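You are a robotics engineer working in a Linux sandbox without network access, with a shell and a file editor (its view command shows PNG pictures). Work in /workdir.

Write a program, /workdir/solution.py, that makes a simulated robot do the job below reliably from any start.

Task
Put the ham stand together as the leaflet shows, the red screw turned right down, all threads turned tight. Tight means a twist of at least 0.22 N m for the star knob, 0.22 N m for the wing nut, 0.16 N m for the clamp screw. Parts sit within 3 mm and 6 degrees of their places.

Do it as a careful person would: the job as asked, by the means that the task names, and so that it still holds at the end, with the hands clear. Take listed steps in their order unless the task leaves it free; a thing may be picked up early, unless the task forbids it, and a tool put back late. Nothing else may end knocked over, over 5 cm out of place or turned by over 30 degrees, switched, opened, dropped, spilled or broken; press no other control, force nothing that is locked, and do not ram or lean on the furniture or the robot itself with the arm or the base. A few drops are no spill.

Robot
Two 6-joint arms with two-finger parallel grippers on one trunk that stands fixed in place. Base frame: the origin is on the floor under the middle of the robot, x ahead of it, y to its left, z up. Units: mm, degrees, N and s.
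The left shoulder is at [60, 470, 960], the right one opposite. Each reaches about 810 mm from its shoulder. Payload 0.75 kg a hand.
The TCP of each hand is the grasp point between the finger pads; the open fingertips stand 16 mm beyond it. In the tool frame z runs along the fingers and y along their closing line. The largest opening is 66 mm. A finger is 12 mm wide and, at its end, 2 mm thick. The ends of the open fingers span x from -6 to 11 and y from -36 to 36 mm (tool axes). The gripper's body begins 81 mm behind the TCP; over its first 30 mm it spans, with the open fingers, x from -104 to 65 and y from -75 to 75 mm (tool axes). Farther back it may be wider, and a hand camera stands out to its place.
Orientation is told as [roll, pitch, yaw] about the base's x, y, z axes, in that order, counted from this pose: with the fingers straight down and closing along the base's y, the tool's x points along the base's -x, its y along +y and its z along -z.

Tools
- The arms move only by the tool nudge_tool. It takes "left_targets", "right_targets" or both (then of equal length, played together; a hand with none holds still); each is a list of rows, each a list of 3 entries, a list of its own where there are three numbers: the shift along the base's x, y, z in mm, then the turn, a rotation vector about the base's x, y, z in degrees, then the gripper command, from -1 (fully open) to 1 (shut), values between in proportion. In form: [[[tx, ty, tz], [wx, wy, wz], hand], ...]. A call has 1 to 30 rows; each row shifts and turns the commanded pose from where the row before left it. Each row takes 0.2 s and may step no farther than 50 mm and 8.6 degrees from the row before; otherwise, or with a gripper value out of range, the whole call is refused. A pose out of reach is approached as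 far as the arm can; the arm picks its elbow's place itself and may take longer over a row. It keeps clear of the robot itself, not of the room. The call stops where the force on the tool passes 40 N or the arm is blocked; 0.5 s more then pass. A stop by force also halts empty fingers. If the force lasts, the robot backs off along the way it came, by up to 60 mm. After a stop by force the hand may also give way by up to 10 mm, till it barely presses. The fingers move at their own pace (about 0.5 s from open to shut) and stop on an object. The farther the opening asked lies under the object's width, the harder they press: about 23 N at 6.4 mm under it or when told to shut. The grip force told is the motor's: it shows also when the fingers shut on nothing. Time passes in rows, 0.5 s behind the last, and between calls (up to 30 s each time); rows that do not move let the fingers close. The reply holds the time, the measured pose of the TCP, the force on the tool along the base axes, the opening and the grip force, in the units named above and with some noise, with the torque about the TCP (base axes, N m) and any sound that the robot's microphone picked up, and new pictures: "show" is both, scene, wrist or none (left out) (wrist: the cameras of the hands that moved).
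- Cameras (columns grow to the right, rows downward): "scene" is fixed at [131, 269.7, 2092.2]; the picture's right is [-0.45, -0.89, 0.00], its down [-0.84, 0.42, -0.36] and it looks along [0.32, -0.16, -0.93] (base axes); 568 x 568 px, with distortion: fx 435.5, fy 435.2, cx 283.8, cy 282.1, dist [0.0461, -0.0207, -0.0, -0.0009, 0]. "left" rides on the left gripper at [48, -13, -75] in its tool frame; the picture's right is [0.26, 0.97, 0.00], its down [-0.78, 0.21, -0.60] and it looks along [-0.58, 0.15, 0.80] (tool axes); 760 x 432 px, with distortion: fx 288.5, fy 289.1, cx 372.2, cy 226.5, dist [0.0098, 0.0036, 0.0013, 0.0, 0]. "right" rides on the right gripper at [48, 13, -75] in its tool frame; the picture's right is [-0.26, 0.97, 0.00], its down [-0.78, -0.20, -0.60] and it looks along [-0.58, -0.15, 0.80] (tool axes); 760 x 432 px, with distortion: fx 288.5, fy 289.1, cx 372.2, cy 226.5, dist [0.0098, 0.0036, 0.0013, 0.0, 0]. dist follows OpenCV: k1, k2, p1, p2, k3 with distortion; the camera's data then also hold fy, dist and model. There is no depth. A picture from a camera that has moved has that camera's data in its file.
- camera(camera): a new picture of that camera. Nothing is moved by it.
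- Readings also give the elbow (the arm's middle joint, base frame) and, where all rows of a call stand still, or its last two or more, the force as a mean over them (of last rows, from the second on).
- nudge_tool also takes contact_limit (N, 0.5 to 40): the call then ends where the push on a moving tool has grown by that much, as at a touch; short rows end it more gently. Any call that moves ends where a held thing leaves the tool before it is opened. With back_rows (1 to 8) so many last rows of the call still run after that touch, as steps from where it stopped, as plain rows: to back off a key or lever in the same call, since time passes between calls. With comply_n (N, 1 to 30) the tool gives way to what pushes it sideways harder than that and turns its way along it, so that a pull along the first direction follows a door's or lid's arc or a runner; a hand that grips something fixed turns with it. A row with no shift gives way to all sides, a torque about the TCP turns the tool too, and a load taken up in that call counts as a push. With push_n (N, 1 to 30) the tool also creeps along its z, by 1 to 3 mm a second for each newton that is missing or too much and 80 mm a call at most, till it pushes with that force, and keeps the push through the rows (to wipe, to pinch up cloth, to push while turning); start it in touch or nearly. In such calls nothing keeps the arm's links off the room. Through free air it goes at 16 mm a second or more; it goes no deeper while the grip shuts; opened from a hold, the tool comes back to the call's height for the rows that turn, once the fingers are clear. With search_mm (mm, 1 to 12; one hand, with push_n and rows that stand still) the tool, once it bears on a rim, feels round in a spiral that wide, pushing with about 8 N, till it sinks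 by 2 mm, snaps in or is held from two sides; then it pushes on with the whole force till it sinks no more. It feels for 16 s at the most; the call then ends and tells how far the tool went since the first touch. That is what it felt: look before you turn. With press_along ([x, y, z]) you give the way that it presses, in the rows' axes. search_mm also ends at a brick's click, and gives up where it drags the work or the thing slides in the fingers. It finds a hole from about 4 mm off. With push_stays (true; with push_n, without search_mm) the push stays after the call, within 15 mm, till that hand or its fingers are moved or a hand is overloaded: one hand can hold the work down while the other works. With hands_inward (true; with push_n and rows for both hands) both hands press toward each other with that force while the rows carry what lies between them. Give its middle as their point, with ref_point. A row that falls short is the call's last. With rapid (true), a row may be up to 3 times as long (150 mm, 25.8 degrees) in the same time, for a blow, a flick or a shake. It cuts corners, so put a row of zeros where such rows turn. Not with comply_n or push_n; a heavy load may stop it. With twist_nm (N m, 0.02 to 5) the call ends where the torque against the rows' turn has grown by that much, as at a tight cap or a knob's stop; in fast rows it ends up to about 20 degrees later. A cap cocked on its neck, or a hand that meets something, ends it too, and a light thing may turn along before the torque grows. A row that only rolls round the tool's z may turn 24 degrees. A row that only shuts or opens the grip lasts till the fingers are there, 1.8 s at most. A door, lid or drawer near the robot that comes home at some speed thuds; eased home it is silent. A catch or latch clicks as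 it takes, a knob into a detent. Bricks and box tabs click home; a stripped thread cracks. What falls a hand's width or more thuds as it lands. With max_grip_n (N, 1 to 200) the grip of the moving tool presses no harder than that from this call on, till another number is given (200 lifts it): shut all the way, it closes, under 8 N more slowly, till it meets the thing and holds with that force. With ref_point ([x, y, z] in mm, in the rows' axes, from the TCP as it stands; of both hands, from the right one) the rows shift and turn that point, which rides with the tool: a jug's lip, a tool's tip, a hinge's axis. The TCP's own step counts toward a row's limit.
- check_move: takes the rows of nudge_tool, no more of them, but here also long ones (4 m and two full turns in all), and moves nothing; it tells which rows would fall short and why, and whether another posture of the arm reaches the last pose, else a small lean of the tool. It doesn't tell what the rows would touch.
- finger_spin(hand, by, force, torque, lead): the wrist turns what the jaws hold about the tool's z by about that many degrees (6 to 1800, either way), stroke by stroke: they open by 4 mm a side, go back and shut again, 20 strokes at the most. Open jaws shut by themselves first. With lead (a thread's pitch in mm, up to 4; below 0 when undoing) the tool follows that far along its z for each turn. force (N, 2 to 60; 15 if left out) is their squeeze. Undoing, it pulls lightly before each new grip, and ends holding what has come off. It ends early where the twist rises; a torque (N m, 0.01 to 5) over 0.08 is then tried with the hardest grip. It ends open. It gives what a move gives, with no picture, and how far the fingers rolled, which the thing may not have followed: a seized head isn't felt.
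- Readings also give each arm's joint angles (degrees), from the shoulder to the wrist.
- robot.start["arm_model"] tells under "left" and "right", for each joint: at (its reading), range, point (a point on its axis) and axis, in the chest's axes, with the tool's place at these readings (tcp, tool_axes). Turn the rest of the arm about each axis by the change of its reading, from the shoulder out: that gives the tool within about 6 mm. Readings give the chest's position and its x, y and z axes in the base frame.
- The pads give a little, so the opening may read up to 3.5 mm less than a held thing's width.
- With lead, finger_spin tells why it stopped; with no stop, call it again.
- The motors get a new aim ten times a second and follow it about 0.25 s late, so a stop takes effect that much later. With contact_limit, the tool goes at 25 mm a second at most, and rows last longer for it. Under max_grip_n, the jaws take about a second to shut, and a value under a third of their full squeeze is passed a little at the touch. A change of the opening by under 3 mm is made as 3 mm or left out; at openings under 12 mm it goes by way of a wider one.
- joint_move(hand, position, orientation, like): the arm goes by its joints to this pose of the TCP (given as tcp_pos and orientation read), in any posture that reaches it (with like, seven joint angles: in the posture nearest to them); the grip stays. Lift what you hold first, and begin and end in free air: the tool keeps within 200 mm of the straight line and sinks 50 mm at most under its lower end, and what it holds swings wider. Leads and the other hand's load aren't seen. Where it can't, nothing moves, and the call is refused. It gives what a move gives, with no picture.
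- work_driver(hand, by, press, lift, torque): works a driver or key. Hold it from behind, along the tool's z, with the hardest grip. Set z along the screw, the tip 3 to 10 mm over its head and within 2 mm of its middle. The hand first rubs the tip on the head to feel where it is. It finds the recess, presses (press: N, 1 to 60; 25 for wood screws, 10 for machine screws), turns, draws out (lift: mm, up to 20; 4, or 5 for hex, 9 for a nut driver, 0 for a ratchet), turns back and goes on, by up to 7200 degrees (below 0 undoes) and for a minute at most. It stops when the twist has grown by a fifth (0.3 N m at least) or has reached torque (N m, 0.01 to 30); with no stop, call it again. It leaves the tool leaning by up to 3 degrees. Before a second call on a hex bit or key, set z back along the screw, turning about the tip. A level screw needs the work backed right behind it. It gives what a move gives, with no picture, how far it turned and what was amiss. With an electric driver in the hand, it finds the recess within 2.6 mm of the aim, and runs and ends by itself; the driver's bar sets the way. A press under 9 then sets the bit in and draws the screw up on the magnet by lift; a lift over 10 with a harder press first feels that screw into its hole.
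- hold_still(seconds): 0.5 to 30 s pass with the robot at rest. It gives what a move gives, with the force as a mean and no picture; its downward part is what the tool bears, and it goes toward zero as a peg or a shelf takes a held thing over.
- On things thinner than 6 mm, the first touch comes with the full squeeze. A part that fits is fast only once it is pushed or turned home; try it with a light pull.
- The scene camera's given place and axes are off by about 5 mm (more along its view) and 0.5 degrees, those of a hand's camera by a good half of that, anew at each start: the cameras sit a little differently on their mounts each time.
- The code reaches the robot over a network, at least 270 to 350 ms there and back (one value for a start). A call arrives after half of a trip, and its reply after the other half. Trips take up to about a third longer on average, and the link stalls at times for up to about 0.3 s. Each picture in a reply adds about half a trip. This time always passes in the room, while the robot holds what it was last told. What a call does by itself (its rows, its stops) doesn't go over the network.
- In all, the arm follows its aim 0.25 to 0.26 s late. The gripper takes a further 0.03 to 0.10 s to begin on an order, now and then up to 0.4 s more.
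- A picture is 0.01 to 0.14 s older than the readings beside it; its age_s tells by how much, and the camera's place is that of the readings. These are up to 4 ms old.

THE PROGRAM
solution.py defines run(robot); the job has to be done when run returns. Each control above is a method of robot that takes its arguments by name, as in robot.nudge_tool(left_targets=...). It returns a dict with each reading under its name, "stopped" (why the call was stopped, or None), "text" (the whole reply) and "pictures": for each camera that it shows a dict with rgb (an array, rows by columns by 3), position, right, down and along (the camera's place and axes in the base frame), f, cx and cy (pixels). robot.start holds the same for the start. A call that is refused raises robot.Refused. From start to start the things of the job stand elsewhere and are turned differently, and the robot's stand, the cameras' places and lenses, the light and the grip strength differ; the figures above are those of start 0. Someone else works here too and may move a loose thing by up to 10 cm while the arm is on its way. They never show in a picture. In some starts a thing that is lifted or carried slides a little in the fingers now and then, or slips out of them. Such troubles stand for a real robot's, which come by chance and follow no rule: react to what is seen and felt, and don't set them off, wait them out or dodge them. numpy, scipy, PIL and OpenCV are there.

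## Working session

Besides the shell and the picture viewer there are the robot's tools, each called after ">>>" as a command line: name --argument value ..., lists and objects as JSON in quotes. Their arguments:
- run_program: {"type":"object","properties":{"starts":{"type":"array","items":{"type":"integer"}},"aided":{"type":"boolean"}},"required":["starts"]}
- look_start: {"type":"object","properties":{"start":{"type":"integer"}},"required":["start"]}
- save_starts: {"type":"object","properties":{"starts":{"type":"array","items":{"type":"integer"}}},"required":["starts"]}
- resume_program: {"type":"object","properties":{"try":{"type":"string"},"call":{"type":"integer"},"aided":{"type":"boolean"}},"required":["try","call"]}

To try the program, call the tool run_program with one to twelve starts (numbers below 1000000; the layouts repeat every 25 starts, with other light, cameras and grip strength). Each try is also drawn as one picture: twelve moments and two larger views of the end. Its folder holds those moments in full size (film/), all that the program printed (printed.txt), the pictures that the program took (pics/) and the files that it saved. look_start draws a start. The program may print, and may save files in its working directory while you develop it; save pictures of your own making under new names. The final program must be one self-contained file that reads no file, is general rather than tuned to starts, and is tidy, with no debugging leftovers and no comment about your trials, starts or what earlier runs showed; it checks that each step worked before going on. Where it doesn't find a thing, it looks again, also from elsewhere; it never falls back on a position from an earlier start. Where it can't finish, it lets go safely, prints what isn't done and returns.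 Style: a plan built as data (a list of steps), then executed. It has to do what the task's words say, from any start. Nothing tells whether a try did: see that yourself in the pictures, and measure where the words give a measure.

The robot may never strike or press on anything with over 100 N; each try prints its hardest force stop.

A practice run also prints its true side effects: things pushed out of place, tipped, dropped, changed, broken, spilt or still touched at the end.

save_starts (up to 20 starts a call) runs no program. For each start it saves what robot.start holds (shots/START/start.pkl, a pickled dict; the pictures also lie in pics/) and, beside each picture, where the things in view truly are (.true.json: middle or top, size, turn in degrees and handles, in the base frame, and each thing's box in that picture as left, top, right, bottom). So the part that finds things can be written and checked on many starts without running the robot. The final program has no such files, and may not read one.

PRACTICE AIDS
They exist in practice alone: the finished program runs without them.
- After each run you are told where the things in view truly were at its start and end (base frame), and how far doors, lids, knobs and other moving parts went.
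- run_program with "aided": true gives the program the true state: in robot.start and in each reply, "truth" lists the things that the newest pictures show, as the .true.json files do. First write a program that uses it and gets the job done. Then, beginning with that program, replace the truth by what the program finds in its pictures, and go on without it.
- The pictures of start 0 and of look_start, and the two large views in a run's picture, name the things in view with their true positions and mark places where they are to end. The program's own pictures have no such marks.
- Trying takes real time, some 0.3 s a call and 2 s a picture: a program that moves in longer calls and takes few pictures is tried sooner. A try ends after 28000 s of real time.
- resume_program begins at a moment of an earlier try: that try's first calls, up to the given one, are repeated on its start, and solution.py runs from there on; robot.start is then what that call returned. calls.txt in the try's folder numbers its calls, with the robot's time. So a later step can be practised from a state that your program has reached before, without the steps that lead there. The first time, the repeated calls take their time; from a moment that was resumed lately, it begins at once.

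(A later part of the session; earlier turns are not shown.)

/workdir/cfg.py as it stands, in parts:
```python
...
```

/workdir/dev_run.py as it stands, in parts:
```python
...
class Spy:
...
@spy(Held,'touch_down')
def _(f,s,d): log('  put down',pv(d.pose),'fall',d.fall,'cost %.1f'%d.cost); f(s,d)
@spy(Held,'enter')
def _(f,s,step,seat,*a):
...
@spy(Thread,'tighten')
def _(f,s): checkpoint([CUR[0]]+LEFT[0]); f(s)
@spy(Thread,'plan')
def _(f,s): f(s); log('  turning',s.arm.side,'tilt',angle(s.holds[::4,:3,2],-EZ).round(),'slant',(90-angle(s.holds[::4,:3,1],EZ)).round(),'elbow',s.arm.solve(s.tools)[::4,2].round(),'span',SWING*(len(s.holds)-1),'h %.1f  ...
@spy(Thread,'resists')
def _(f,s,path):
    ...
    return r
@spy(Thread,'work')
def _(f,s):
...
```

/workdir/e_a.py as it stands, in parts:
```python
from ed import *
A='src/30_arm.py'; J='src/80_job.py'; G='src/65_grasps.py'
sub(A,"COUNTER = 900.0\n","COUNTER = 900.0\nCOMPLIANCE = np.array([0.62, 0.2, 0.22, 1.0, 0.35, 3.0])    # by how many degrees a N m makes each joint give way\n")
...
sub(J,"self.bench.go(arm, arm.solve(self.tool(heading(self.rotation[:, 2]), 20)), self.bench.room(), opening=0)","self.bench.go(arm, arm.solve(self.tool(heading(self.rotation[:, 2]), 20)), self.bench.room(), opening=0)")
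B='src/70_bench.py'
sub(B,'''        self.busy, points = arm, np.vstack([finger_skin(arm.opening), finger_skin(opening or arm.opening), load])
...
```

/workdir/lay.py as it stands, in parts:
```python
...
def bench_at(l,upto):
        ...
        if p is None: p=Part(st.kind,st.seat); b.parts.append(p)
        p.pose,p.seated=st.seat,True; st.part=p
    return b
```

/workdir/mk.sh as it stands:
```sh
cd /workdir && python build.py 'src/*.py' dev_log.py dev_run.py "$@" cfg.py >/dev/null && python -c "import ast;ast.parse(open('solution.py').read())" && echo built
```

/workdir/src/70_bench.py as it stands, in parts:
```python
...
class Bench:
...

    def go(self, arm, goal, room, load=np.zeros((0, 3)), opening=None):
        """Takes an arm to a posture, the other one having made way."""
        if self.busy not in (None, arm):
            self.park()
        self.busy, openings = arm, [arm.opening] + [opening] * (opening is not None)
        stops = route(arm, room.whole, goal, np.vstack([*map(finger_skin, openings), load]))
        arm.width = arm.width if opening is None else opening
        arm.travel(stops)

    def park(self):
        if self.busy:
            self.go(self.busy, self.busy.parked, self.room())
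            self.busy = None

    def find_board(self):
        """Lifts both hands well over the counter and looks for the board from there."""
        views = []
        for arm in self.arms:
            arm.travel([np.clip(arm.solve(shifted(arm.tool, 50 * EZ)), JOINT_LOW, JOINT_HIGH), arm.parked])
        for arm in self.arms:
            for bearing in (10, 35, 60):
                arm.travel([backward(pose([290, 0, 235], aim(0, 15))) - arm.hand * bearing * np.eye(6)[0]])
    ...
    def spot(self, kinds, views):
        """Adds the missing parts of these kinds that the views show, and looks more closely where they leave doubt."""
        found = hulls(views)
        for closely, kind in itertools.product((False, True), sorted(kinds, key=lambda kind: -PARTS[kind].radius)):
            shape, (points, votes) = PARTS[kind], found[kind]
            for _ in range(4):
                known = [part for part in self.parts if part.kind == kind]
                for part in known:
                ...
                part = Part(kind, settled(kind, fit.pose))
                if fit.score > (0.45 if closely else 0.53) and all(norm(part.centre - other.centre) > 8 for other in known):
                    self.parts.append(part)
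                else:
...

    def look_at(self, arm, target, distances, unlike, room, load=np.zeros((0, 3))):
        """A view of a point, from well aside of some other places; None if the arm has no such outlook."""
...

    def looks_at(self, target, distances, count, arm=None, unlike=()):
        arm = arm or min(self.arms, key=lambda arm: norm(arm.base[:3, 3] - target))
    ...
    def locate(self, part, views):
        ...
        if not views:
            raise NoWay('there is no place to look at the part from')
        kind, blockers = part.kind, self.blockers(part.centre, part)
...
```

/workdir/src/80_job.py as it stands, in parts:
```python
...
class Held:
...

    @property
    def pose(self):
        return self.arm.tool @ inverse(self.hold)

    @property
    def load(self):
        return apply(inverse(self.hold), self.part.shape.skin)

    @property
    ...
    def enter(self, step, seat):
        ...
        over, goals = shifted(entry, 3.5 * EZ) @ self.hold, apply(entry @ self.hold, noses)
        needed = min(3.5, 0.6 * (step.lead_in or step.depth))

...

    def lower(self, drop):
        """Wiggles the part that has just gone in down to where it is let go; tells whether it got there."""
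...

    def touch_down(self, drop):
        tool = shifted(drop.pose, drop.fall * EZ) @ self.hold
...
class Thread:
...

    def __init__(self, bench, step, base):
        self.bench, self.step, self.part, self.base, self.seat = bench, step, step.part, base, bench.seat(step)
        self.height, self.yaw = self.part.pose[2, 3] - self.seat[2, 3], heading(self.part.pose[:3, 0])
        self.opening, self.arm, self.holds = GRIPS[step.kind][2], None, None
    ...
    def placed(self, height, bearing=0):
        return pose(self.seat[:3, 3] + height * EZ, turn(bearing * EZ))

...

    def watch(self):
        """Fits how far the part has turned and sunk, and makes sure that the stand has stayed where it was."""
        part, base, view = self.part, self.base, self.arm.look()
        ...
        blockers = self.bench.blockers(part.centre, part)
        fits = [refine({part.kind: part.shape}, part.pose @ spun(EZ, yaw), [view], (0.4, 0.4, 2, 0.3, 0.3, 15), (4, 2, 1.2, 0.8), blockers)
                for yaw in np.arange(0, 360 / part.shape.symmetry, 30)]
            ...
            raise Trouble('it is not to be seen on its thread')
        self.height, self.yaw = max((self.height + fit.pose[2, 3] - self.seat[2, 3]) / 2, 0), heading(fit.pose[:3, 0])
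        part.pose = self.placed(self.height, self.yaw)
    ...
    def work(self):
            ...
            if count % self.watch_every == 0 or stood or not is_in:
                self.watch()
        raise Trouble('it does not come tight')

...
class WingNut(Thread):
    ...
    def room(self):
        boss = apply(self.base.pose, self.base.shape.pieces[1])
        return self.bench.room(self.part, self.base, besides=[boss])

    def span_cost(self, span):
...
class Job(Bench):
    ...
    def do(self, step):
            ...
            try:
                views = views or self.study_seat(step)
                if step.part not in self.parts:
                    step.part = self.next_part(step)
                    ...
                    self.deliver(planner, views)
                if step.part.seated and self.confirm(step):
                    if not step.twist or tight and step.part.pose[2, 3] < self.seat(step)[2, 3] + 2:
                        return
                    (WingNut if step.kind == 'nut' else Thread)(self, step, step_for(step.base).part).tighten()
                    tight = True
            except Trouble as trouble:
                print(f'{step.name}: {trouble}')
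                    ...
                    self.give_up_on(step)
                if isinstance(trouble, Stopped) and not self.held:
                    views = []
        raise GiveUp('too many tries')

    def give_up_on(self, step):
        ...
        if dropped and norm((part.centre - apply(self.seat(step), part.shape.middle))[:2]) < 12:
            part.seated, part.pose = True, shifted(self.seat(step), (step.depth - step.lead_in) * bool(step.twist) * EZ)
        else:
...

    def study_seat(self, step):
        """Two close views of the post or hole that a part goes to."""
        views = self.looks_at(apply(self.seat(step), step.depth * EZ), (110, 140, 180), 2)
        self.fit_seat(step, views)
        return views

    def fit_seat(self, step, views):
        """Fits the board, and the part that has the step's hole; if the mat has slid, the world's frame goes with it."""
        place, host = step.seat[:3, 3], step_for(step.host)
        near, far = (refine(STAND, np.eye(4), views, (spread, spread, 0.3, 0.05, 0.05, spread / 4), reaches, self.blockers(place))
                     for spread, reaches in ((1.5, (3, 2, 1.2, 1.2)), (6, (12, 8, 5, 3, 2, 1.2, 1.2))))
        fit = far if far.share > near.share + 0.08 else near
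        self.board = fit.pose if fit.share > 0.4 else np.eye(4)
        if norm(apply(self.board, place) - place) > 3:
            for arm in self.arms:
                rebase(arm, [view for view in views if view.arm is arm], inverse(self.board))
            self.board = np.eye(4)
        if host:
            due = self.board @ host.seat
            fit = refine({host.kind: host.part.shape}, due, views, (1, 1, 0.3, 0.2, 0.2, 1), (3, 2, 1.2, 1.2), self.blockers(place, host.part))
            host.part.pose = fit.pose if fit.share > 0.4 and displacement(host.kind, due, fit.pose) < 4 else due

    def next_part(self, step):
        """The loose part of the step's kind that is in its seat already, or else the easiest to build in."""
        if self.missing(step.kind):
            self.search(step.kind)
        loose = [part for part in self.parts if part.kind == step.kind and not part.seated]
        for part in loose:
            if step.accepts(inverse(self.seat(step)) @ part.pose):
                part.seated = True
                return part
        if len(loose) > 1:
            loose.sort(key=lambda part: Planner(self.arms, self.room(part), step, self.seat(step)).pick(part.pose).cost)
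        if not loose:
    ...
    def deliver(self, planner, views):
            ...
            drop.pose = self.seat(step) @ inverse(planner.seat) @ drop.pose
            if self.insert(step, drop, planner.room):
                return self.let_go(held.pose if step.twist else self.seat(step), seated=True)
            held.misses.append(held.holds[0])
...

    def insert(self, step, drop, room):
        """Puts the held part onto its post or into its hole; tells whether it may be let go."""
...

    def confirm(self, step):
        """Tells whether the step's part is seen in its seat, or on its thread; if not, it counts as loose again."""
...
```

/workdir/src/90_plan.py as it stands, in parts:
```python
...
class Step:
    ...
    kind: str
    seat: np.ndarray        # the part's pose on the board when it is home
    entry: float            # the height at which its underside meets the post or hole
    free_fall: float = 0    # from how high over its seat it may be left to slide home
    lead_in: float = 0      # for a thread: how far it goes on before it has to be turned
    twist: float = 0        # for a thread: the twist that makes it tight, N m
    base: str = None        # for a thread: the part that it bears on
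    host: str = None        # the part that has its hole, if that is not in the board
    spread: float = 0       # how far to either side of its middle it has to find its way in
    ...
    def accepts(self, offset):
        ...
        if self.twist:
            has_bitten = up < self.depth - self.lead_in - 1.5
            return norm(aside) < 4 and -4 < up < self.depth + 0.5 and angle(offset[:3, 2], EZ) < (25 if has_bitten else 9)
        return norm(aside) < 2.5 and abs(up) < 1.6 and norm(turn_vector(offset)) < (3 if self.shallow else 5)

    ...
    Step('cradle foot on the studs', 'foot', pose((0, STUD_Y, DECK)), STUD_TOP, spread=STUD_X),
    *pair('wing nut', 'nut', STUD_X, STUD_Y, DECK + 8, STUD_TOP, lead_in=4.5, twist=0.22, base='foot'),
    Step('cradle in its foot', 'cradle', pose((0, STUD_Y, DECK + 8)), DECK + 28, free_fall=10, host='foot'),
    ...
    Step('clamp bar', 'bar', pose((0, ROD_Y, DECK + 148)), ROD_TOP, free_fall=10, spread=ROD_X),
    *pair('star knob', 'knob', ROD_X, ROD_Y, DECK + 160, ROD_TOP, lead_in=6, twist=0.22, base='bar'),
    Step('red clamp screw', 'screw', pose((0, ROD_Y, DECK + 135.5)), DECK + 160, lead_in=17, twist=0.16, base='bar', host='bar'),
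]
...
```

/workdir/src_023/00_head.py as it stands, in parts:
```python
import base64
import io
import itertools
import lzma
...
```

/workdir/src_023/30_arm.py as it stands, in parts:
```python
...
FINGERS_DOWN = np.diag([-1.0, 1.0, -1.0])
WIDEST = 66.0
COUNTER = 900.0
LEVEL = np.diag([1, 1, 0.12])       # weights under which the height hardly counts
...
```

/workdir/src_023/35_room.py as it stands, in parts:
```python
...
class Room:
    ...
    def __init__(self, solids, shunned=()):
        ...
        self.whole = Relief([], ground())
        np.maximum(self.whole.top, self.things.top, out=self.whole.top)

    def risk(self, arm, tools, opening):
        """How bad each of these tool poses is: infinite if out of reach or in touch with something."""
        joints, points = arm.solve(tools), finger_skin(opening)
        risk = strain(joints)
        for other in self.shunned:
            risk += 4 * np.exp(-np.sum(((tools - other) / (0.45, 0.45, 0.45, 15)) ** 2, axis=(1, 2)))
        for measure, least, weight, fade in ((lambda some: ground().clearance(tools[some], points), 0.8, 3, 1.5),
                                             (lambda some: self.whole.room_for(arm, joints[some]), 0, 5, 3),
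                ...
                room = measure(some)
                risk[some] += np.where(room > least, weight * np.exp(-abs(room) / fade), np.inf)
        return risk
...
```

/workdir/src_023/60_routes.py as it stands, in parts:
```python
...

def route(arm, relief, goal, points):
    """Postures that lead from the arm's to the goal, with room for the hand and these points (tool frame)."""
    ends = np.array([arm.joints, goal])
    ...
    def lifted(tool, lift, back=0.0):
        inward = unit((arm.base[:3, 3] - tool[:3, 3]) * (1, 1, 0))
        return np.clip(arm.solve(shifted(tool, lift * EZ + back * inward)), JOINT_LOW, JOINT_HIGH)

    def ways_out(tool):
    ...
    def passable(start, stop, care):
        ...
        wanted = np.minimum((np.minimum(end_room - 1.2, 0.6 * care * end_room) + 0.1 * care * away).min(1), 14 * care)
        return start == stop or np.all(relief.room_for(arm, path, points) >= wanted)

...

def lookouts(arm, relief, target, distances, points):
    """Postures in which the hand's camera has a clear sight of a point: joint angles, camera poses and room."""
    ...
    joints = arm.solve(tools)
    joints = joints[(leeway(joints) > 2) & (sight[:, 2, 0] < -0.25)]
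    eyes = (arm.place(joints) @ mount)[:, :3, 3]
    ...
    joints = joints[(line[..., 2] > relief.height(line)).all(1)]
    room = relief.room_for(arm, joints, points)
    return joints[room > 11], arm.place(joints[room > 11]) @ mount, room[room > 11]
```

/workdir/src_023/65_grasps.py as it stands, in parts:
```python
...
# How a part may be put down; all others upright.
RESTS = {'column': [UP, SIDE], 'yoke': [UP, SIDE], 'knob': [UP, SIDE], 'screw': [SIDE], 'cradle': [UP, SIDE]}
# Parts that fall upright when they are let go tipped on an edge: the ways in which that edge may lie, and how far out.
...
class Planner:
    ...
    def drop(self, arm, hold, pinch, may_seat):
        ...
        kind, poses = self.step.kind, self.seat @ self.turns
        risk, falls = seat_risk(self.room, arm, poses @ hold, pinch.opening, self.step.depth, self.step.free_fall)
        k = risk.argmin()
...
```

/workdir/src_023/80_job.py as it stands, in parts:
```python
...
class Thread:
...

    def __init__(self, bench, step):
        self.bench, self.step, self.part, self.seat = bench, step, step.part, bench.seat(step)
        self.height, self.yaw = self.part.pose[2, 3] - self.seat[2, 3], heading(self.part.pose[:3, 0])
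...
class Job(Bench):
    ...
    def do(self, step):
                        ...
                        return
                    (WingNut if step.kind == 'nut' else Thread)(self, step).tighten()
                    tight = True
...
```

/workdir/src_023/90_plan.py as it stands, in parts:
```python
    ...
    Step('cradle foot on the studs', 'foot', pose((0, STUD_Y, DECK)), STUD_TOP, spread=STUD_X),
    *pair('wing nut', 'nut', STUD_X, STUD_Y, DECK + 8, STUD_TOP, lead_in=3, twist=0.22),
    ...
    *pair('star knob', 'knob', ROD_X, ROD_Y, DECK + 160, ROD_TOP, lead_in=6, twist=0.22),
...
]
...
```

```bash
cd /workdir && python - <<'E'
from ed import *
# ---- fix 3: a threaded part's seat is where its thread begins
sub('90_plan',"""    seat: np.ndarray        # the part's pose on the board when it is home
""","""    seat: np.ndarray        # the part's pose on the board when it is home, or when its thread is about to bite
""")
sub('90_plan',"    lead_in: float = 0      # for a thread: how far it goes on before it has to be turned\n","    travel: float = 0       # for a thread: how far it is to be screwed down\n")
sub('90_plan',"""            has_bitten = up < self.depth - self.lead_in - 1.5
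            return norm(aside) < 4 and -4 < up < self.depth + 0.5 and angle(offset[:3, 2], EZ) < (25 if has_bitten else 9)
""","""            has_bitten = up < -1.5
            return norm(aside) < 4 and -self.travel - 4 < up < self.depth + 0.5 and angle(offset[:3, 2], EZ) < (25 if has_bitten else 9)
""")
sub('90_plan',"STUD_X, STUD_Y, DECK + 8, STUD_TOP, lead_in=4.5,","STUD_X, STUD_Y, DECK + 15.5, STUD_TOP, travel=7.5,")
sub('90_plan',"DECK + 160, ROD_TOP, lead_in=6,","DECK + 166.5, ROD_TOP, travel=6.5,")
sub('90_plan',"pose((0, ROD_Y, DECK + 135.5)), DECK + 160, lead_in=17, twist=0.16, base='bar', host='bar'),","pose((0, ROD_Y, DECK + 143)), DECK + 160, free_fall=6, travel=7.5, twist=0.16,\n         base='bar', host='bar'),")
sub('90_plan',"""    @property
    def depth(self):
        return self.entry - self.seat[2, 3]
""","""    @property
    def depth(self):
        return self.entry - self.seat[2, 3]

    @property
    def home(self):
        return shifted(self.seat, -self.travel * EZ)
""")
sub('80_job',"needed = min(3.5, 0.6 * (step.lead_in or step.depth))","needed = min(3.5, 0.6 * step.depth)")
between('80_job','    def lower(self, drop):','    def touch_down','''    def lower(self, step, drop):
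        """Wiggles the part that has just gone in down to where it is let go; tells whether it got there."""
        arm, start, top, goal, stalls = self.arm, self.arm.tool, self.pose[2, 3], drop.pose[2, 3] + drop.fall, 0
        while self.pose[2, 3] > goal + 3 and stalls < 4 and abs(arm.opening - self.opening) < 3:
            heights = np.linspace(self.pose[2, 3], max(self.pose[2, 3] - 11, goal - 2), 7)
            path = arm.solve(np.array([shifted(start, (height - top) * EZ) for height in heights]))
            arm.follow([*(arm.nudged(joints, PADS, (1.5 + stalls) * way) for joints, way in zip(path[1:], CIRCLE)), path[-1]], free=False)
            stalls = (stalls + 1) * (self.pose[2, 3] > heights[2])
        if not drop.fall and self.pose[2, 3] < goal + 5:
            arm.slide(shifted(start, (goal - 3 - top) * EZ), 4, free=False)
        self.check()
        return self.pose[2, 3] < goal + min(5, 0.6 * step.depth)

''')
sub('80_job',"        self.bench, self.step, self.part, self.base, self.seat = bench, step, step.part, base, bench.seat(step)\n        self.height, self.yaw = self.part.pose[2, 3] - self.seat[2, 3],","        self.bench, self.step, self.part, self.base = bench, step, step.part, base\n        self.home = shifted(bench.seat(step), -step.travel * EZ)\n        self.height, self.yaw = self.part.pose[2, 3] - self.home[2, 3],")
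sub('80_job',"return pose(self.seat[:3, 3] + height * EZ, turn(bearing * EZ))","return pose(self.home[:3, 3] + height * EZ, turn(bearing * EZ))")
sub('80_job',"fit.pose[2, 3] - self.seat[2, 3]) / 2","fit.pose[2, 3] - self.home[2, 3]) / 2")
sub('80_job',"step.part.pose[2, 3] < self.seat(step)[2, 3] + 2:","step.part.pose[2, 3] < step.home[2, 3] + 2:")
sub('80_job',"part.seated, part.pose = True, shifted(self.seat(step), (step.depth - step.lead_in) * bool(step.twist) * EZ)","part.seated, part.pose = True, self.seat(step)")
sub('80_job',"""            if self.insert(step, drop, planner.room):
                return self.let_go(held.pose if step.twist else self.seat(step), seated=True)""","""            if held.insert(step, drop):
                return self.let_go(drop.pose if step.twist else self.seat(step), seated=True)""")
between('80_job','    def insert(self, step, drop, room):','    def confirm','')
sub('80_job','    def touch_down(self, drop):','''    def insert(self, step, drop):
        """Puts the part onto its post or into its hole; tells whether it may be let go."""
        try:
            return self.enter(step, drop.pose) and self.lower(step, drop)
        except Stopped:
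            self.check()
            return False

    def touch_down(self, drop):''')
# ---- fix 4
sub('60_routes','''        inward = unit((arm.base[:3, 3] - tool[:3, 3]) * (1, 1, 0))
        return np.clip(arm.solve(shifted(tool, lift * EZ + back * inward)), JOINT_LOW, JOINT_HIGH)
''','''        wrist = backed(tool, HAND)[:3, 3] - arm.base[:3, 3]
        farthest = np.sqrt(max(max(norm(wrist), EASY_REACH) ** 2 - (wrist[2] + lift) ** 2, 0))
        inward = -unit(wrist * (1, 1, 0)) * max(back, norm(wrist[:2]) - farthest)
        return np.clip(arm.solve(shifted(tool, lift * EZ + inward)), JOINT_LOW, JOINT_HIGH)
''')
sub('30_arm',"WIDEST = 66.0\n","EASY_REACH = 592.0      # from the shoulder to the wrist\nWIDEST = 66.0\n")
sub('60_routes',"joints = joints[(leeway(joints) > 2) & (sight[:, 2, 0] < -0.25)]","joints = joints[(leeway(joints) > 2) & (joints[:, 2] > 32) & (sight[:, 2, 0] < -0.25)]")
sub('60_routes',"def lookouts(arm, relief, target, distances, points):","def lookouts(arm, relief, target, distances):")
sub('60_routes',"room = relief.room_for(arm, joints, points)\n    return","room = relief.room_for(arm, joints, finger_skin(WIDEST))\n    return")
sub('60_routes','''def route(arm, relief, goal, points):
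    """Postures that lead from the arm's to the goal, with room for the hand and these points (tool frame)."""''','''def route(arm, relief, goal, points, leniency=0):
    """Postures that lead from the arm's to the goal, with room for the hand and these points (tool frame)."""''')
sub('60_routes',"np.all(relief.room_for(arm, path, points) >= wanted)","np.all(relief.room_for(arm, path, points) >= wanted - leniency)")
between('70_bench','    def go(self, arm, goal','    def find_board','''    def go(self, arm, goal, room, load=np.zeros((0, 3)), opening=None):
        """Takes an arm to a posture, the other one having made way; empty fingers narrow before that, or widen after it."""
        if self.busy not in (None, arm):
            self.park()
        self.busy, opening = arm, arm.width if opening is None else opening
        if opening < arm.width:
            arm.grip(opening)
        arm.travel(route(arm, room.whole, goal, np.vstack([finger_skin(arm.opening), load])))
        if opening > arm.width:
            arm.grip(opening)

    def park(self):
        """Takes the arm that is at work out of the way; if it seems to be boxed in, by the tightest way that there is."""
        arm, relief = self.busy, self.room().whole
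        for leniency in (0, 3, 8, 20, np.inf) * bool(arm):
            with suppress(NoWay):
                arm.travel(route(arm, relief, arm.parked, finger_skin(arm.opening), leniency))
                break
        self.busy = None

''')
between('70_bench','    def look_at(self, arm','    def looks_at','''    def look_at(self, arm, target, distances, unlike, room):
        """A view of a point, from well aside of some other places; None if the arm has no such outlook."""
        joints, cameras, space = lookouts(arm, room.whole, target, distances)
        sights = target - cameras[:, :3, 3]
        apart = np.min([angle(sights, target - eye) for eye in unlike] + [np.full(len(joints), 50)], axis=0)
        way = norm((joints - arm.joints) * (1, 1, 1, 0.5, 0.5, 0.5), axis=1)
        for k in np.argsort(way / 8 - apart + norm(sights, axis=1) / 6 - space + 5 * strain(joints))[:3]:
            with suppress(NoWay):
                self.go(arm, joints[k], room, opening=WIDEST)
                return arm.look()

''')
sub('70_bench',"raise NoWay('there is no place to look at the part from')","raise Lost('there is no place to look at the part from')")
sub('80_job',"                views = views or self.study_seat(step)\n","                if not views and not self.held:\n                    views = self.study_seat(step)\n")
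# ---- fix 5/6
sub('65_grasps',"'cradle': [UP, SIDE]}","'cradle': [UP, SIDE], 'pin': [SIDE]}")
sub('35_room',"""        np.maximum(self.whole.top, self.things.top, out=self.whole.top)
""","""        np.maximum(self.whole.top, self.things.top, out=self.whole.top)
        self.leniency = 0

    def lenient(self):
        \"\"\"The same room for a hand that is committed to its hold, and may brush things.\"\"\"
        room = copy.copy(self)
        room.leniency = 1.2
        return room
""")
sub('35_room',"np.where(room > least, weight * np.exp(-abs(room) / fade), np.inf)","np.where(room > least - self.leniency, weight * np.exp(-np.maximum(room, 0) / fade), np.inf)")
sub('00_head',"import base64\n","import base64\nimport copy\n")
sub('65_grasps',"risk, falls = seat_risk(self.room, arm, poses @ hold, pinch.opening, self.step.depth, self.step.free_fall)","risk, falls = seat_risk(self.room.lenient(), arm, poses @ hold, pinch.opening, self.step.depth, self.step.free_fall)")
sub('70_bench','''        found = hulls(views)
''','''        found, barred = hulls(views), Relief(self.scenery + CLUTTER)
''')
sub('70_bench','''            shape, (points, votes) = PARTS[kind], found[kind]
''','''            shape, (points, votes) = PARTS[kind], found[kind]
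            votes = votes * (points[:, 2] > barred.height(points))
''')
sub('70_bench','''                if fit.score > (0.45 if closely else 0.53) and all(norm(part.centre - other.centre) > 8 for other in known):
''','''                is_new = all(norm(part.centre - other.centre) > 8 for other in known)
                is_borne = self.room().whole.clearance(part.pose[None], shape.skin)[0] < 10 and part.centre[2] > barred.height(part.centre)
                if fit.score > (0.45 if closely else 0.53) and is_new and is_borne:
''')
between('80_job','    def study_seat(self, step):','    def next_part','''    def study_seat(self, step):
        """Two close views of the post or hole that a part goes to."""
        views = self.looks_at(apply(self.seat(step), step.depth * EZ), (110, 140, 180), 2)
        self.follow_board(step.seat[:3, 3], views)
        self.fit_seat(step, views)
        return views

    def fit_board(self, place, views, guess=np.eye(4), spread=1.5):
        reaches = (12, 8, 5) * (spread > 3) + (3, 2, 1.2, 1.2)
        return refine(STAND, guess, views, (spread, spread, 0.3, 0.05, 0.05, spread / 4), reaches, self.blockers(place))

    def follow_board(self, place, views):
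        """If close views of a place hint that the mat has slid, looks from afar, and lets the world's frame go with it."""
        near, far = self.fit_board(place, views), self.fit_board(place, views, spread=6)
        if views and (far.share > near.share + 0.08 or near.share < 0.4 or norm(apply(near.pose, place) - place) > 3):
            wide = self.looks_at(place * (0, 0.7, 0) + DECK * EZ, (240, 300), 3, views[0].arm)
            guesses = [np.eye(4), far.pose, pose(board_centre(wide + views, np.zeros(3), 60))]
            fit = max((self.fit_board(place, wide + views, guess, 9) for guess in guesses), key=lambda fit: fit.share)
            if fit.share > 0.4 and norm(apply(fit.pose, place) - place) > 2:
                for arm in self.arms:
                    rebase(arm, [view for view in views if view.arm is arm], inverse(fit.pose))

    def fit_seat(self, step, views):
        """Fits the board, and the part that has the step's hole."""
        place, host = step.seat[:3, 3], step_for(step.host)
        fit = self.fit_board(place, views)
        self.board = fit.pose if fit.share > 0.4 and norm(apply(fit.pose, place) - place) < 4 else np.eye(4)
        if host:
            due = self.board @ host.seat
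            fit = refine({host.kind: host.part.shape}, due, views, (1, 1, 0.3, 0.2, 0.2, 1), (3, 2, 1.2, 1.2), self.blockers(place, host.part))
            host.part.pose = fit.pose if fit.share > 0.4 and displacement(host.kind, due, fit.pose) < 4 else due

''')
sub('80_job',"            self.fit_seat(step, views)\n            seat, blockers","            self.follow_board(step.seat[:3, 3], views)\n            self.fit_seat(step, views)\n            seat, blockers")
E
grep -n "lead_in\|step.seat\|\.seat\b" src/*.py | grep -v 99_ | cut -c1-170; cat train6.log
```

```text
src/65_grasps.py:181:        self.arms, self.room, self.step, self.seat = arms, room, step, seat
src/65_grasps.py:285:        kind, poses = self.step.kind, self.seat @ self.turns
src/65_grasps.py:309:        risk += HAPHAZARD + tipped / 8 + norm((poses - self.seat)[:, :3, 3], axis=1) / 60 + 30 * ~self.are_free(poses)
src/80_job.py:174:        self.home = shifted(bench.seat(step), -step.travel * EZ)
src/80_job.py:403:                    planner, tight = Planner(self.arms, self.room(step.part), step, self.seat(step)), False
src/80_job.py:425:        if dropped and norm((part.centre - apply(self.seat(step), part.shape.middle))[:2]) < 12:
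src/80_job.py:426:            part.seated, part.pose = True, self.seat(step)
src/80_job.py:432:        return nearest_twin(host.kind, host.part.pose, host.seat) @ inverse(host.seat) @ step.seat if host else self.board @ step.seat
src/80_job.py:436:        views = self.looks_at(apply(self.seat(step), step.depth * EZ), (110, 140, 180), 2)
src/80_job.py:437:        self.follow_board(step.seat[:3, 3], views)
src/80_job.py:458:        place, host = step.seat[:3, 3], step_for(step.host)
src/80_job.py:462:            due = self.board @ host.seat
src/80_job.py:472:            if step.accepts(inverse(self.seat(step)) @ part.pose):
src/80_job.py:476:            loose.sort(key=lambda part: Planner(self.arms, self.room(part), step, self.seat(step)).pick(part.pose).cost)
src/80_job.py:537:        in_seat = norm((part.centre - planner.seat[:3, 3])[:2]) < 6
src/80_job.py:573:            drop.pose = self.seat(step) @ inverse(planner.seat) @ drop.pose
src/80_job.py:575:                return self.let_go(drop.pose if step.twist else self.seat(step), seated=True)
src/80_job.py:584:        part, views, expected = step.part, [], inverse(self.seat(step)) @ step.part.pose
src/80_job.py:588:            self.follow_board(step.seat[:3, 3], views)
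src/80_job.py:590:            seat, blockers = self.seat(step), self.blockers(part.centre, part)
src/80_job.py:610:                drop = Planner(self.arms, room, step, self.seat(step)).drop(held.arm, held.hold, held.pinch, False)
src/90_plan.py:23:        return self.entry - self.seat[2, 3]
src/90_plan.py:27:        return shifted(self.seat, -self.travel * EZ)
params 205871
```

```bash
cd /workdir && python - <<'E'
from ed import *
between('70_bench','    def park(self):','    def find_board','''    def park(self):
        """Takes the arm that is at work out of the way, by a tighter way than usual if it seems to be boxed in."""
        if self.busy:
            arm, relief = self.busy, self.room().whole
            try:
                stops = route(arm, relief, arm.parked, finger_skin(arm.opening))
            except NoWay:
                stops = route(arm, relief, arm.parked, finger_skin(arm.opening), leniency=6)
            arm.travel(stops)
            self.busy = None

''')
sub('80_job','''                if step.part.seated and self.confirm(step):
                    if not step.twist or tight and step.part.pose[2, 3] < step.home[2, 3] + 2:
                        return
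                    (WingNut if step.kind == 'nut' else Thread)(self, step, step_for(step.base).part).tighten()
                    tight = True
''','''                if step.part.seated and not self.confirm(step):
                    views = []
                elif step.part.seated:
                    if not step.twist or tight and step.part.pose[2, 3] < step.home[2, 3] + 2:
                        return
                    (WingNut if step.kind == 'nut' else Thread)(self, step, step_for(step.base).part).tighten()
                    tight = True
''')
sub('80_job','''                if isinstance(trouble, Stopped) and not self.held:
                    views = []
''','''                if isinstance(trouble, (Stopped, Lost)) and not self.held:
                    views = []
''')
between('dev_run.py',"@spy(Thread,'resists')","@spy(Thread,'work')","""def tinfo(s,T):
    return (apply(inverse(s.holds[s.at]),(0,0,GRIPS[s.part.kind][0]))@T[:3,:3].T+T[:3,3]-s.level(s.height)[:3,3]-GRIPS[s.part.kind][0]*EZ).round(1)
@spy(Thread,'rush')
def _(f,s,path):
    T=s.arm.tool; r=f(s,path); x=SPY.log[-1][3]; a=s.arm
    if not r or s.twist>.17 or abs(tinfo(s,T)).max()>3 or abs(tinfo(s,a.tool)).max()>4 or s.part.kind=='nut': log('  rush',s.at,'to %.0f'%s.turned,r,'open',a.opening,'M %.2f'%s.twist,'F',a.force,tinfo(s,T),tinfo(s,a.tool),(x['stopped'] or '')[0:7],(x['stopped'] or '')[22:40])
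    return r
@spy(Thread,'lean_on')
def _(f,s,path):
    n=len(SPY.log); t=s.turned; r=f(s,path); a=s.arm; z=a.tool[:3,2]
    log('  lean',s.at,'%.0f to %.0f'%(t,s.turned),'M',' '.join('%.0f'%(-100*z@l[3][a.side+'_wrist_torque']) for l in SPY.log[n:]),'open',SPY.log[n][3][a.side+'_opening'],a.opening,'F',a.force,tinfo(s,a.tool)); return r
@spy(Job,'follow_board')
def _(f,s,*a):
    b=s.arms[0].base; n=len(SHOTS); f(s,*a)
    if len(SHOTS)>n: log('   !','board checked from afar',pv(s.arms[0].base@inverse(b)))
""")
sub('dev_run.py',"def _(f,s,d):\n    n=len(SPY.log); r=f(s,d); log('  lower'","def _(f,s,st,d):\n    n=len(SPY.log); r=f(s,st,d); log('  lower'")
s=open('lay.py').read().replace("p.pose,p.seated=st.seat,True","p.pose,p.seated=st.home,True"); open('lay.py','w').write(s)
s=open('tthr.py').read().replace("shifted(st.seat,hs[0]*EZ)","st.seat"); open('tthr.py','w').write(s)
s=open('tplan.py').read().replace("p['pose']=st.seat;","p['pose']=st.home;"); open('tplan.py','w').write(s)
E
sh mk.sh; OPENBLAS_NUM_THREADS=1 python tthr.py 0,7 ; cat v2.py; sed -n '/^def rec/,$p' dev.py; cat train6.log
```

```text
built
0 [523   0]  r t15-35 s3/15/7 e44:187(5)>1 r t15-35 s3/15/7 e44:187(5)>0 | r t10-11 s5/5/0 e52:187(1)>0 | l t48-55 s0/0/0 e34:105(1)>0 | l t36-39 s0/0/0 e40:135(1)>0 | l t28-43 s0/0/0 e39:75(5)>4 l t28-39 s0/0/0 e34:67(5)>0 4s
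7 [573  50]  r t31-44 s13/23/23 e30:127(inf)>1 r t28-44 s30/30/30 e29:180(inf)>0 | r t15-21 s0/15/0 e49:187(2)>0 | l t48-55 s0/0/0 e35:82(1)>0 | l t40-40 s0/0/0 e40:120(1)>0 | l t32-43 s0/0/0 e35:67(5)>4 l t32-40 s0/0/0 e31:60(5)>0 3s
from label import *
ims=[]; mode=os.environ.get('M','f')
for spec in sys.argv[1:]:
    r,ns=spec.split(':'); run=r if 'start' in r else '%03d_start%s'%(int(r.split('.')[0]),r.split('.')[1]); R=rec(run)
    for n in eval('[%s]'%ns):
        v=shot(run,R,n); d=v.shot; items=[(PARTS[f[0]],f[1]) for f in d['fits']][-1:]; kind=PLAN[d['step']].kind if d['step'] is not None else None
        c=apply(items[0][1],items[0][0].middle) if items else apply(v.tool,[0,0,10]); z=float(os.environ.get('Z',1.5)); sz=(380/z,300/z)
        for it in ([items] if mode=='f' else [[],items] if mode=='b' else [[]]): im=draw(v,it,c,sz,z,1.15); cv2.putText(im,'%s %d %s'%(r,n,d['tag'][:18]),(3,14),0,.5,(255,255,0)); ims.append(im)
        if mode=='n':
            L=cv2.resize(np.argmax([v.labels[l] for l in LABELS[:-1]],0).astype(np.uint8),(760,432),interpolation=0); L[v.covered>0]=128; v.rgb=show(v.rgb,L); ims.append(draw(v,items,c,sz,z,1))
sheet(ims,4)
def rect(v,o,u,w,W,H,k=4,gain=1.2,grid=10):
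    a,b=np.meshgrid((np.arange(int(W*k))+.5)/k-W/2,H/2-(np.arange(int(H*k))+.5)/k)
    uv=v.project(np.array(o)+a[...,None]*np.array(u)+b[...,None]*np.array(w)).astype('f')
    im=cv2.remap(v.rgb,uv[...,0],uv[...,1],cv2.INTER_CUBIC); im=(255*np.clip(im/255*gain,0,1)**.8).astype(np.uint8); ov=im.copy()
    for t in range(-900,901,grid) if grid else []:
        X_=int((t+W/2)*k); Y_=int((H/2-t)*k); col=(255,0,0) if t==0 else (0,255,255)
        cv2.line(ov,(X_,0),(X_,im.shape[0]),col,1); cv2.line(ov,(0,Y_),(im.shape[1],Y_),col,1)
    return cv2.addWeighted(im,.75,ov,.25,0)
def grad_border(view,kind,uv,n,is_rim,rg):
    rg=round(float(np.median(rg))*4)/4
    if not hasattr(view,'soft'): view.soft=cv2.GaussianBlur(np.sqrt(view.rgb.astype('f')/255),(0,0),.7)
    d=np.arange(-rg-1,rg+1.01,.25); Q=uv[:,None]+n[:,None]*d[:,None]; tt=np.c_[-n[:,1],n[:,0]][:,None]
    prof=np.mean([cv2.remap(view.soft,(Q+tt*k)[...,0].astype('f'),(Q+tt*k)[...,1].astype('f'),cv2.INTER_CUBIC) for k in (-1.5,0,1.5)],0)
    g=np.linalg.norm(prof[:,4:]-prof[:,:-4],axis=2); d=d[2:-2]; j=(g*np.exp(-.5*(d/rg)**2)).argmax(1); r=np.arange(len(j))
    for _ in range(4): j=np.clip(j,1,len(d)-2); j=j+np.stack([g[r,j-1],g[r,j],g[r,j+1]]).argmax(0)-1
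    return d[j],np.minimum(g[r,j]/.05,1)*(j>0)*(j<len(d)-1)
def draw(v,items,centre=None,sz=(100,100),k=3,gain=1.3):
    c=v.project(np.array(centre,float)) if centre is not None else np.array(sz)/2
    M=np.array([[k,0,(sz[0]/2-c[0])*k],[0,k,(sz[1]/2-c[1])*k]])
    im=cv2.warpAffine(np.clip(v.rgb*gain,0,255).astype(np.uint8),M,(int(sz[0]*k),int(sz[1]*k)),flags=cv2.INTER_CUBIC)
    for sh,T in items:
        o=outline(sh,T,v)
        for u,h in zip(o[1]*k+M[:,2],o[4]): cv2.circle(im,(int(u[0]*8),int(u[1]*8)),7,(255,0,255) if h else (0,255,0),-1,cv2.LINE_AA,3)
    return im
RUNS=sorted(f.split('/')[-2] for f in glob.glob('/workdir/runs/01[0-2]*/data.pkl'))
def loadal(run):
    D,arms,V=loadrun(run); out,P=pickle.load(open(f'/workdir/runs/{run}/cal2.pkl','rb')); D['W']=D['W']+[0,-3,0]
    for h,a in arms.items(): a.base,a.offsets,a.mount,a.X=out[h]
    for v,p in zip(V,P): v.pose=p
    return D,arms,V
def truth_poses(t,W):
    sh=PARTS[KIND[t['name']]]; c=np.array(t['centre'])-W; sz=np.array(t['size']); H=t['foot_top_z'][1]-t['foot_top_z'][0]
    if t['tilt']==0: Rs=[turn([0,0,t['yaw']])]
    else:
        a=np.radians(np.arange(0,360,1.)); tl=np.radians(t['tilt']); up=np.c_[np.sin(tl)*np.cos(a),np.sin(tl)*np.sin(a),np.cos(tl)+0*a]
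        Rs=[]; ok=abs(abs(up)@sz-H); good=np.nonzero(ok<max(1.2,ok.min()+.3))[0]; keep=[]
        for i in sorted(good,key=lambda i:ok[i]):
            if all(angle(up[i],up[j])>5 for j in keep): keep.append(i)
        for u in up[keep]: Rs.append(Rotation.from_euler('xyz',[np.arctan2(u[1],u[2]),-np.arcsin(u[0]),np.radians(t['yaw'])]).as_matrix())
    return [pose(c-R@sh.middle,R) for R in Rs]
def rec(run): return pickle.load(open(glob.glob(f'/workdir/runs/{run}/rec.pkl')[0],'rb'))
class Mount:
    def __init__(s,d): s.mount=d['mount']; s.side=d['side']; s.opening=d['opening']
    def place(s,j): return np.eye(4)
def shot(run,R,n):
    d=R['shots'][n]; v=View(dict(d['pic'],rgb=cv2.imread(f'/workdir/runs/{run}/v%03d.jpg'%n)[...,::-1].copy()),Mount(d),d['joints'],d['opening']); v.pose=d['pose']; v.shot=d; v.tool=v.pose@inverse(d['mount']); return v
params 205871
```

```bash
cd /workdir && cat > tw.py <<'E'
from dev import *
import re
for run in sorted(glob.glob('runs/%s_start*'%sys.argv[1])):
    run=run[5:]; R=rec(run); out=[]; L=open(f'runs/{run}/log.txt').read()
    sc={int(m[0]):(float(m[1])+2*float(m[2]))/3 for m in re.findall(r'thread v(\d+) .*? (\d\.\d\d)/(\d\.\d\d)',L)}
    for d in R['shots']:
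        if d['tag'].startswith('look<watch') or d['tag'].startswith('watch'):
            v=shot(run,R,d['no']); st=PLAN[d['step']]; b=Job.__new__(Job); b.parts=[Part(*p[:3]) for p in d['parts']]; b.board=d['board']
            base=next(p for p in b.parts if p.kind==st.base); part=min((p for p in b.parts if p.kind==st.kind),key=lambda p:norm(p.pose[:3,3]-st.seat[:3,3]))
            still,moved=(refine({base.kind:base.shape},base.pose,[v],(s,s,.2,.1,.1,s/3),(6,3,2,1.2),b.blockers(part.centre,base)) for s in (.5,3))
            sh=norm(apply(moved.pose@inverse(base.pose),part.centre)-part.centre)
            out.append('%s%d %.2f/%.2f %.1f s%.2f%s'%(st.kind[0],d['no'],still.share,moved.share,sh,sc.get(d['no'],0),'!'*int(moved.share>still.share+.1 and sh>3)) if sh>2 or sc.get(d['no'],0)<.55 else '.')
    print(run,len(out),' | '.join(o for o in out if o!='.'),flush=True)
E
OPENBLAS_NUM_THREADS=1 python tw.py 023; cat train6.log
```

```text
023_start10 20 n71 0.77/0.81 2.5 s0.69 | n74 0.00/0.50 14.1 s0.31! | n75 0.01/0.48 14.2 s0.30! | n76 0.02/0.54 16.5 s0.30! | n77 0.00/0.49 14.3 s0.32! | n78 0.00/0.50 14.5 s0.31! | n79 0.01/0.49 14.4 s0.29! | n80 0.14/0.85 8.3 s0.56! | n81 0.15/0.21 2.5 s0.00 | n84 0.65/0.76 4.8 s0.76! | n85 0.76/0.83 5.1 s0.65 | n86 0.75/0.83 5.3 s0.55 | n87 0.72/0.70 2.3 s0.74 | n88 0.66/0.66 2.4 s0.73
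023_start13 28 k153 0.84/0.92 2.3 s0.80 | k175 0.82/0.89 2.4 s0.88 | k176 0.87/0.93 2.2 s0.82 | k178 0.86/0.94 2.1 s0.84 | k179 0.86/0.91 2.1 s0.88 | s210 0.66/0.92 5.3 s0.74! | s215 0.61/0.72 6.5 s0.73! | s216 0.70/0.67 2.4 s0.72
023_start17 18 
023_start18 4 n82 0.96/0.96 2.4 s0.78 | n83 0.95/0.97 2.8 s0.78 | n84 0.91/0.93 2.2 s0.75 | n85 0.85/0.87 2.6 s0.74
023_start20 7 
023_start21 20 s174 0.76/0.77 3.7 s0.84 | s175 0.75/0.89 5.6 s0.86! | s176 0.77/0.91 5.9 s0.85! | s177 0.82/0.83 3.5 s0.87 | s178 0.83/0.84 3.7 s0.88 | s179 0.80/0.85 5.5 s0.89 | s180 0.71/0.81 5.5 s0.87! | s181 0.76/0.79 7.2 s0.82 | s182 0.76/0.81 7.3 s0.83
023_start22 8 n83 0.81/0.88 4.2 s0.74 | n84 0.79/0.84 3.5 s0.73 | n85 0.68/0.72 2.9 s0.67 | n86 0.76/0.83 6.4 s0.30 | n100 0.91/0.92 2.2 s0.71 | n101 0.94/0.95 2.2 s0.68 | n102 0.92/0.92 2.2 s0.68 | n103 0.91/0.91 2.4 s0.53
023_start3 22 
params 205871
```

```bash
cd /workdir && python - <<'E'
from ed import *
between('80_job','    def watch(self):\n        """Fits how far','        fits = [refine({part.kind: part.shape}, part.pose @ spun(EZ, yaw), [view], (0.4','''    def watch(self, view):
        """Fits how far the part has turned and sunk."""
        part, blockers = self.part, self.bench.blockers(self.part.centre, self.part)
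''')
sub('80_job',"                self.watch()\n","                self.watch(self.arm.look())\n")
sub('80_job',"    def __init__(self, bench, step, base):\n        self.bench, self.step, self.part, self.base = bench, step, step.part, base\n        self.home = shifted(bench.seat(step), -step.travel * EZ)","    def __init__(self, bench, step):\n        self.bench, self.step, self.part, self.home = bench, step, step.part, shifted(bench.seat(step), -step.travel * EZ)")
sub('80_job',"(self, step, step_for(step.base).part).tighten()","(self, step).tighten()")
sub('80_job',"""        boss = apply(self.base.pose, self.base.shape.pieces[1])
        return self.bench.room(self.part, self.base, besides=[boss])
""","""        foot = step_for('foot').part
        return self.bench.room(self.part, foot, besides=[apply(foot.pose, foot.shape.pieces[1])])

    def watch(self, view):
        foot, centre = step_for('foot').part, self.part.centre
        still, moved = (refine({'foot': foot.shape}, foot.pose, [view], (spread, spread, 0.2, 0.1, 0.1, spread / 3), (6, 3, 2, 1.2),
                               self.bench.blockers(centre, foot)) for spread in (0.5, 3))
        if moved.share > still.share + 0.1 and norm(apply(moved.pose @ inverse(foot.pose), centre) - centre) > 3:
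            raise Trouble('the stand has slid')
        super().watch(view)
""")
sub('90_plan',"    base: str = None        # for a thread: the part that it bears on\n","")
sub('90_plan',", base='foot')",")")
sub('90_plan',"twist=0.22, base='bar')","twist=0.22)")
sub('90_plan',"twist=0.16,\n         base='bar', host='bar'),","twist=0.16, host='bar'),")
sub('dev_run.py',"def _(f,s):\n    h,y=s.height,s.yaw; f(s); p=s.part; SHOTS[-1]['fits'].append((p.kind,p.pose,'thread')); log(","def _(f,s,v):\n    h,y=s.height,s.yaw\n    try: f(s,v)\n    finally: p=s.part; SHOTS[-1]['fits'].append((p.kind,p.pose,'thread')); log(")
for n in('tthr.py','tn1.py'):
    s=open(n).read().replace(",step_for(st.base).part","").replace(",step_for('foot').part",""); open(n,'w').write(s)
open('cfg.py','w').write("GO_ON=True; CAP=1100\ndef STEPS(s): return range(3)\n")
E
sh mk.sh; OPENBLAS_NUM_THREADS=1 python tthr.py 0 1
```

```text
built
0 [523   0]  r t15-35 s3/15/7 e44:187(5)>1 r t15-35 s3/15/7 e44:187(5)>0 2s
```

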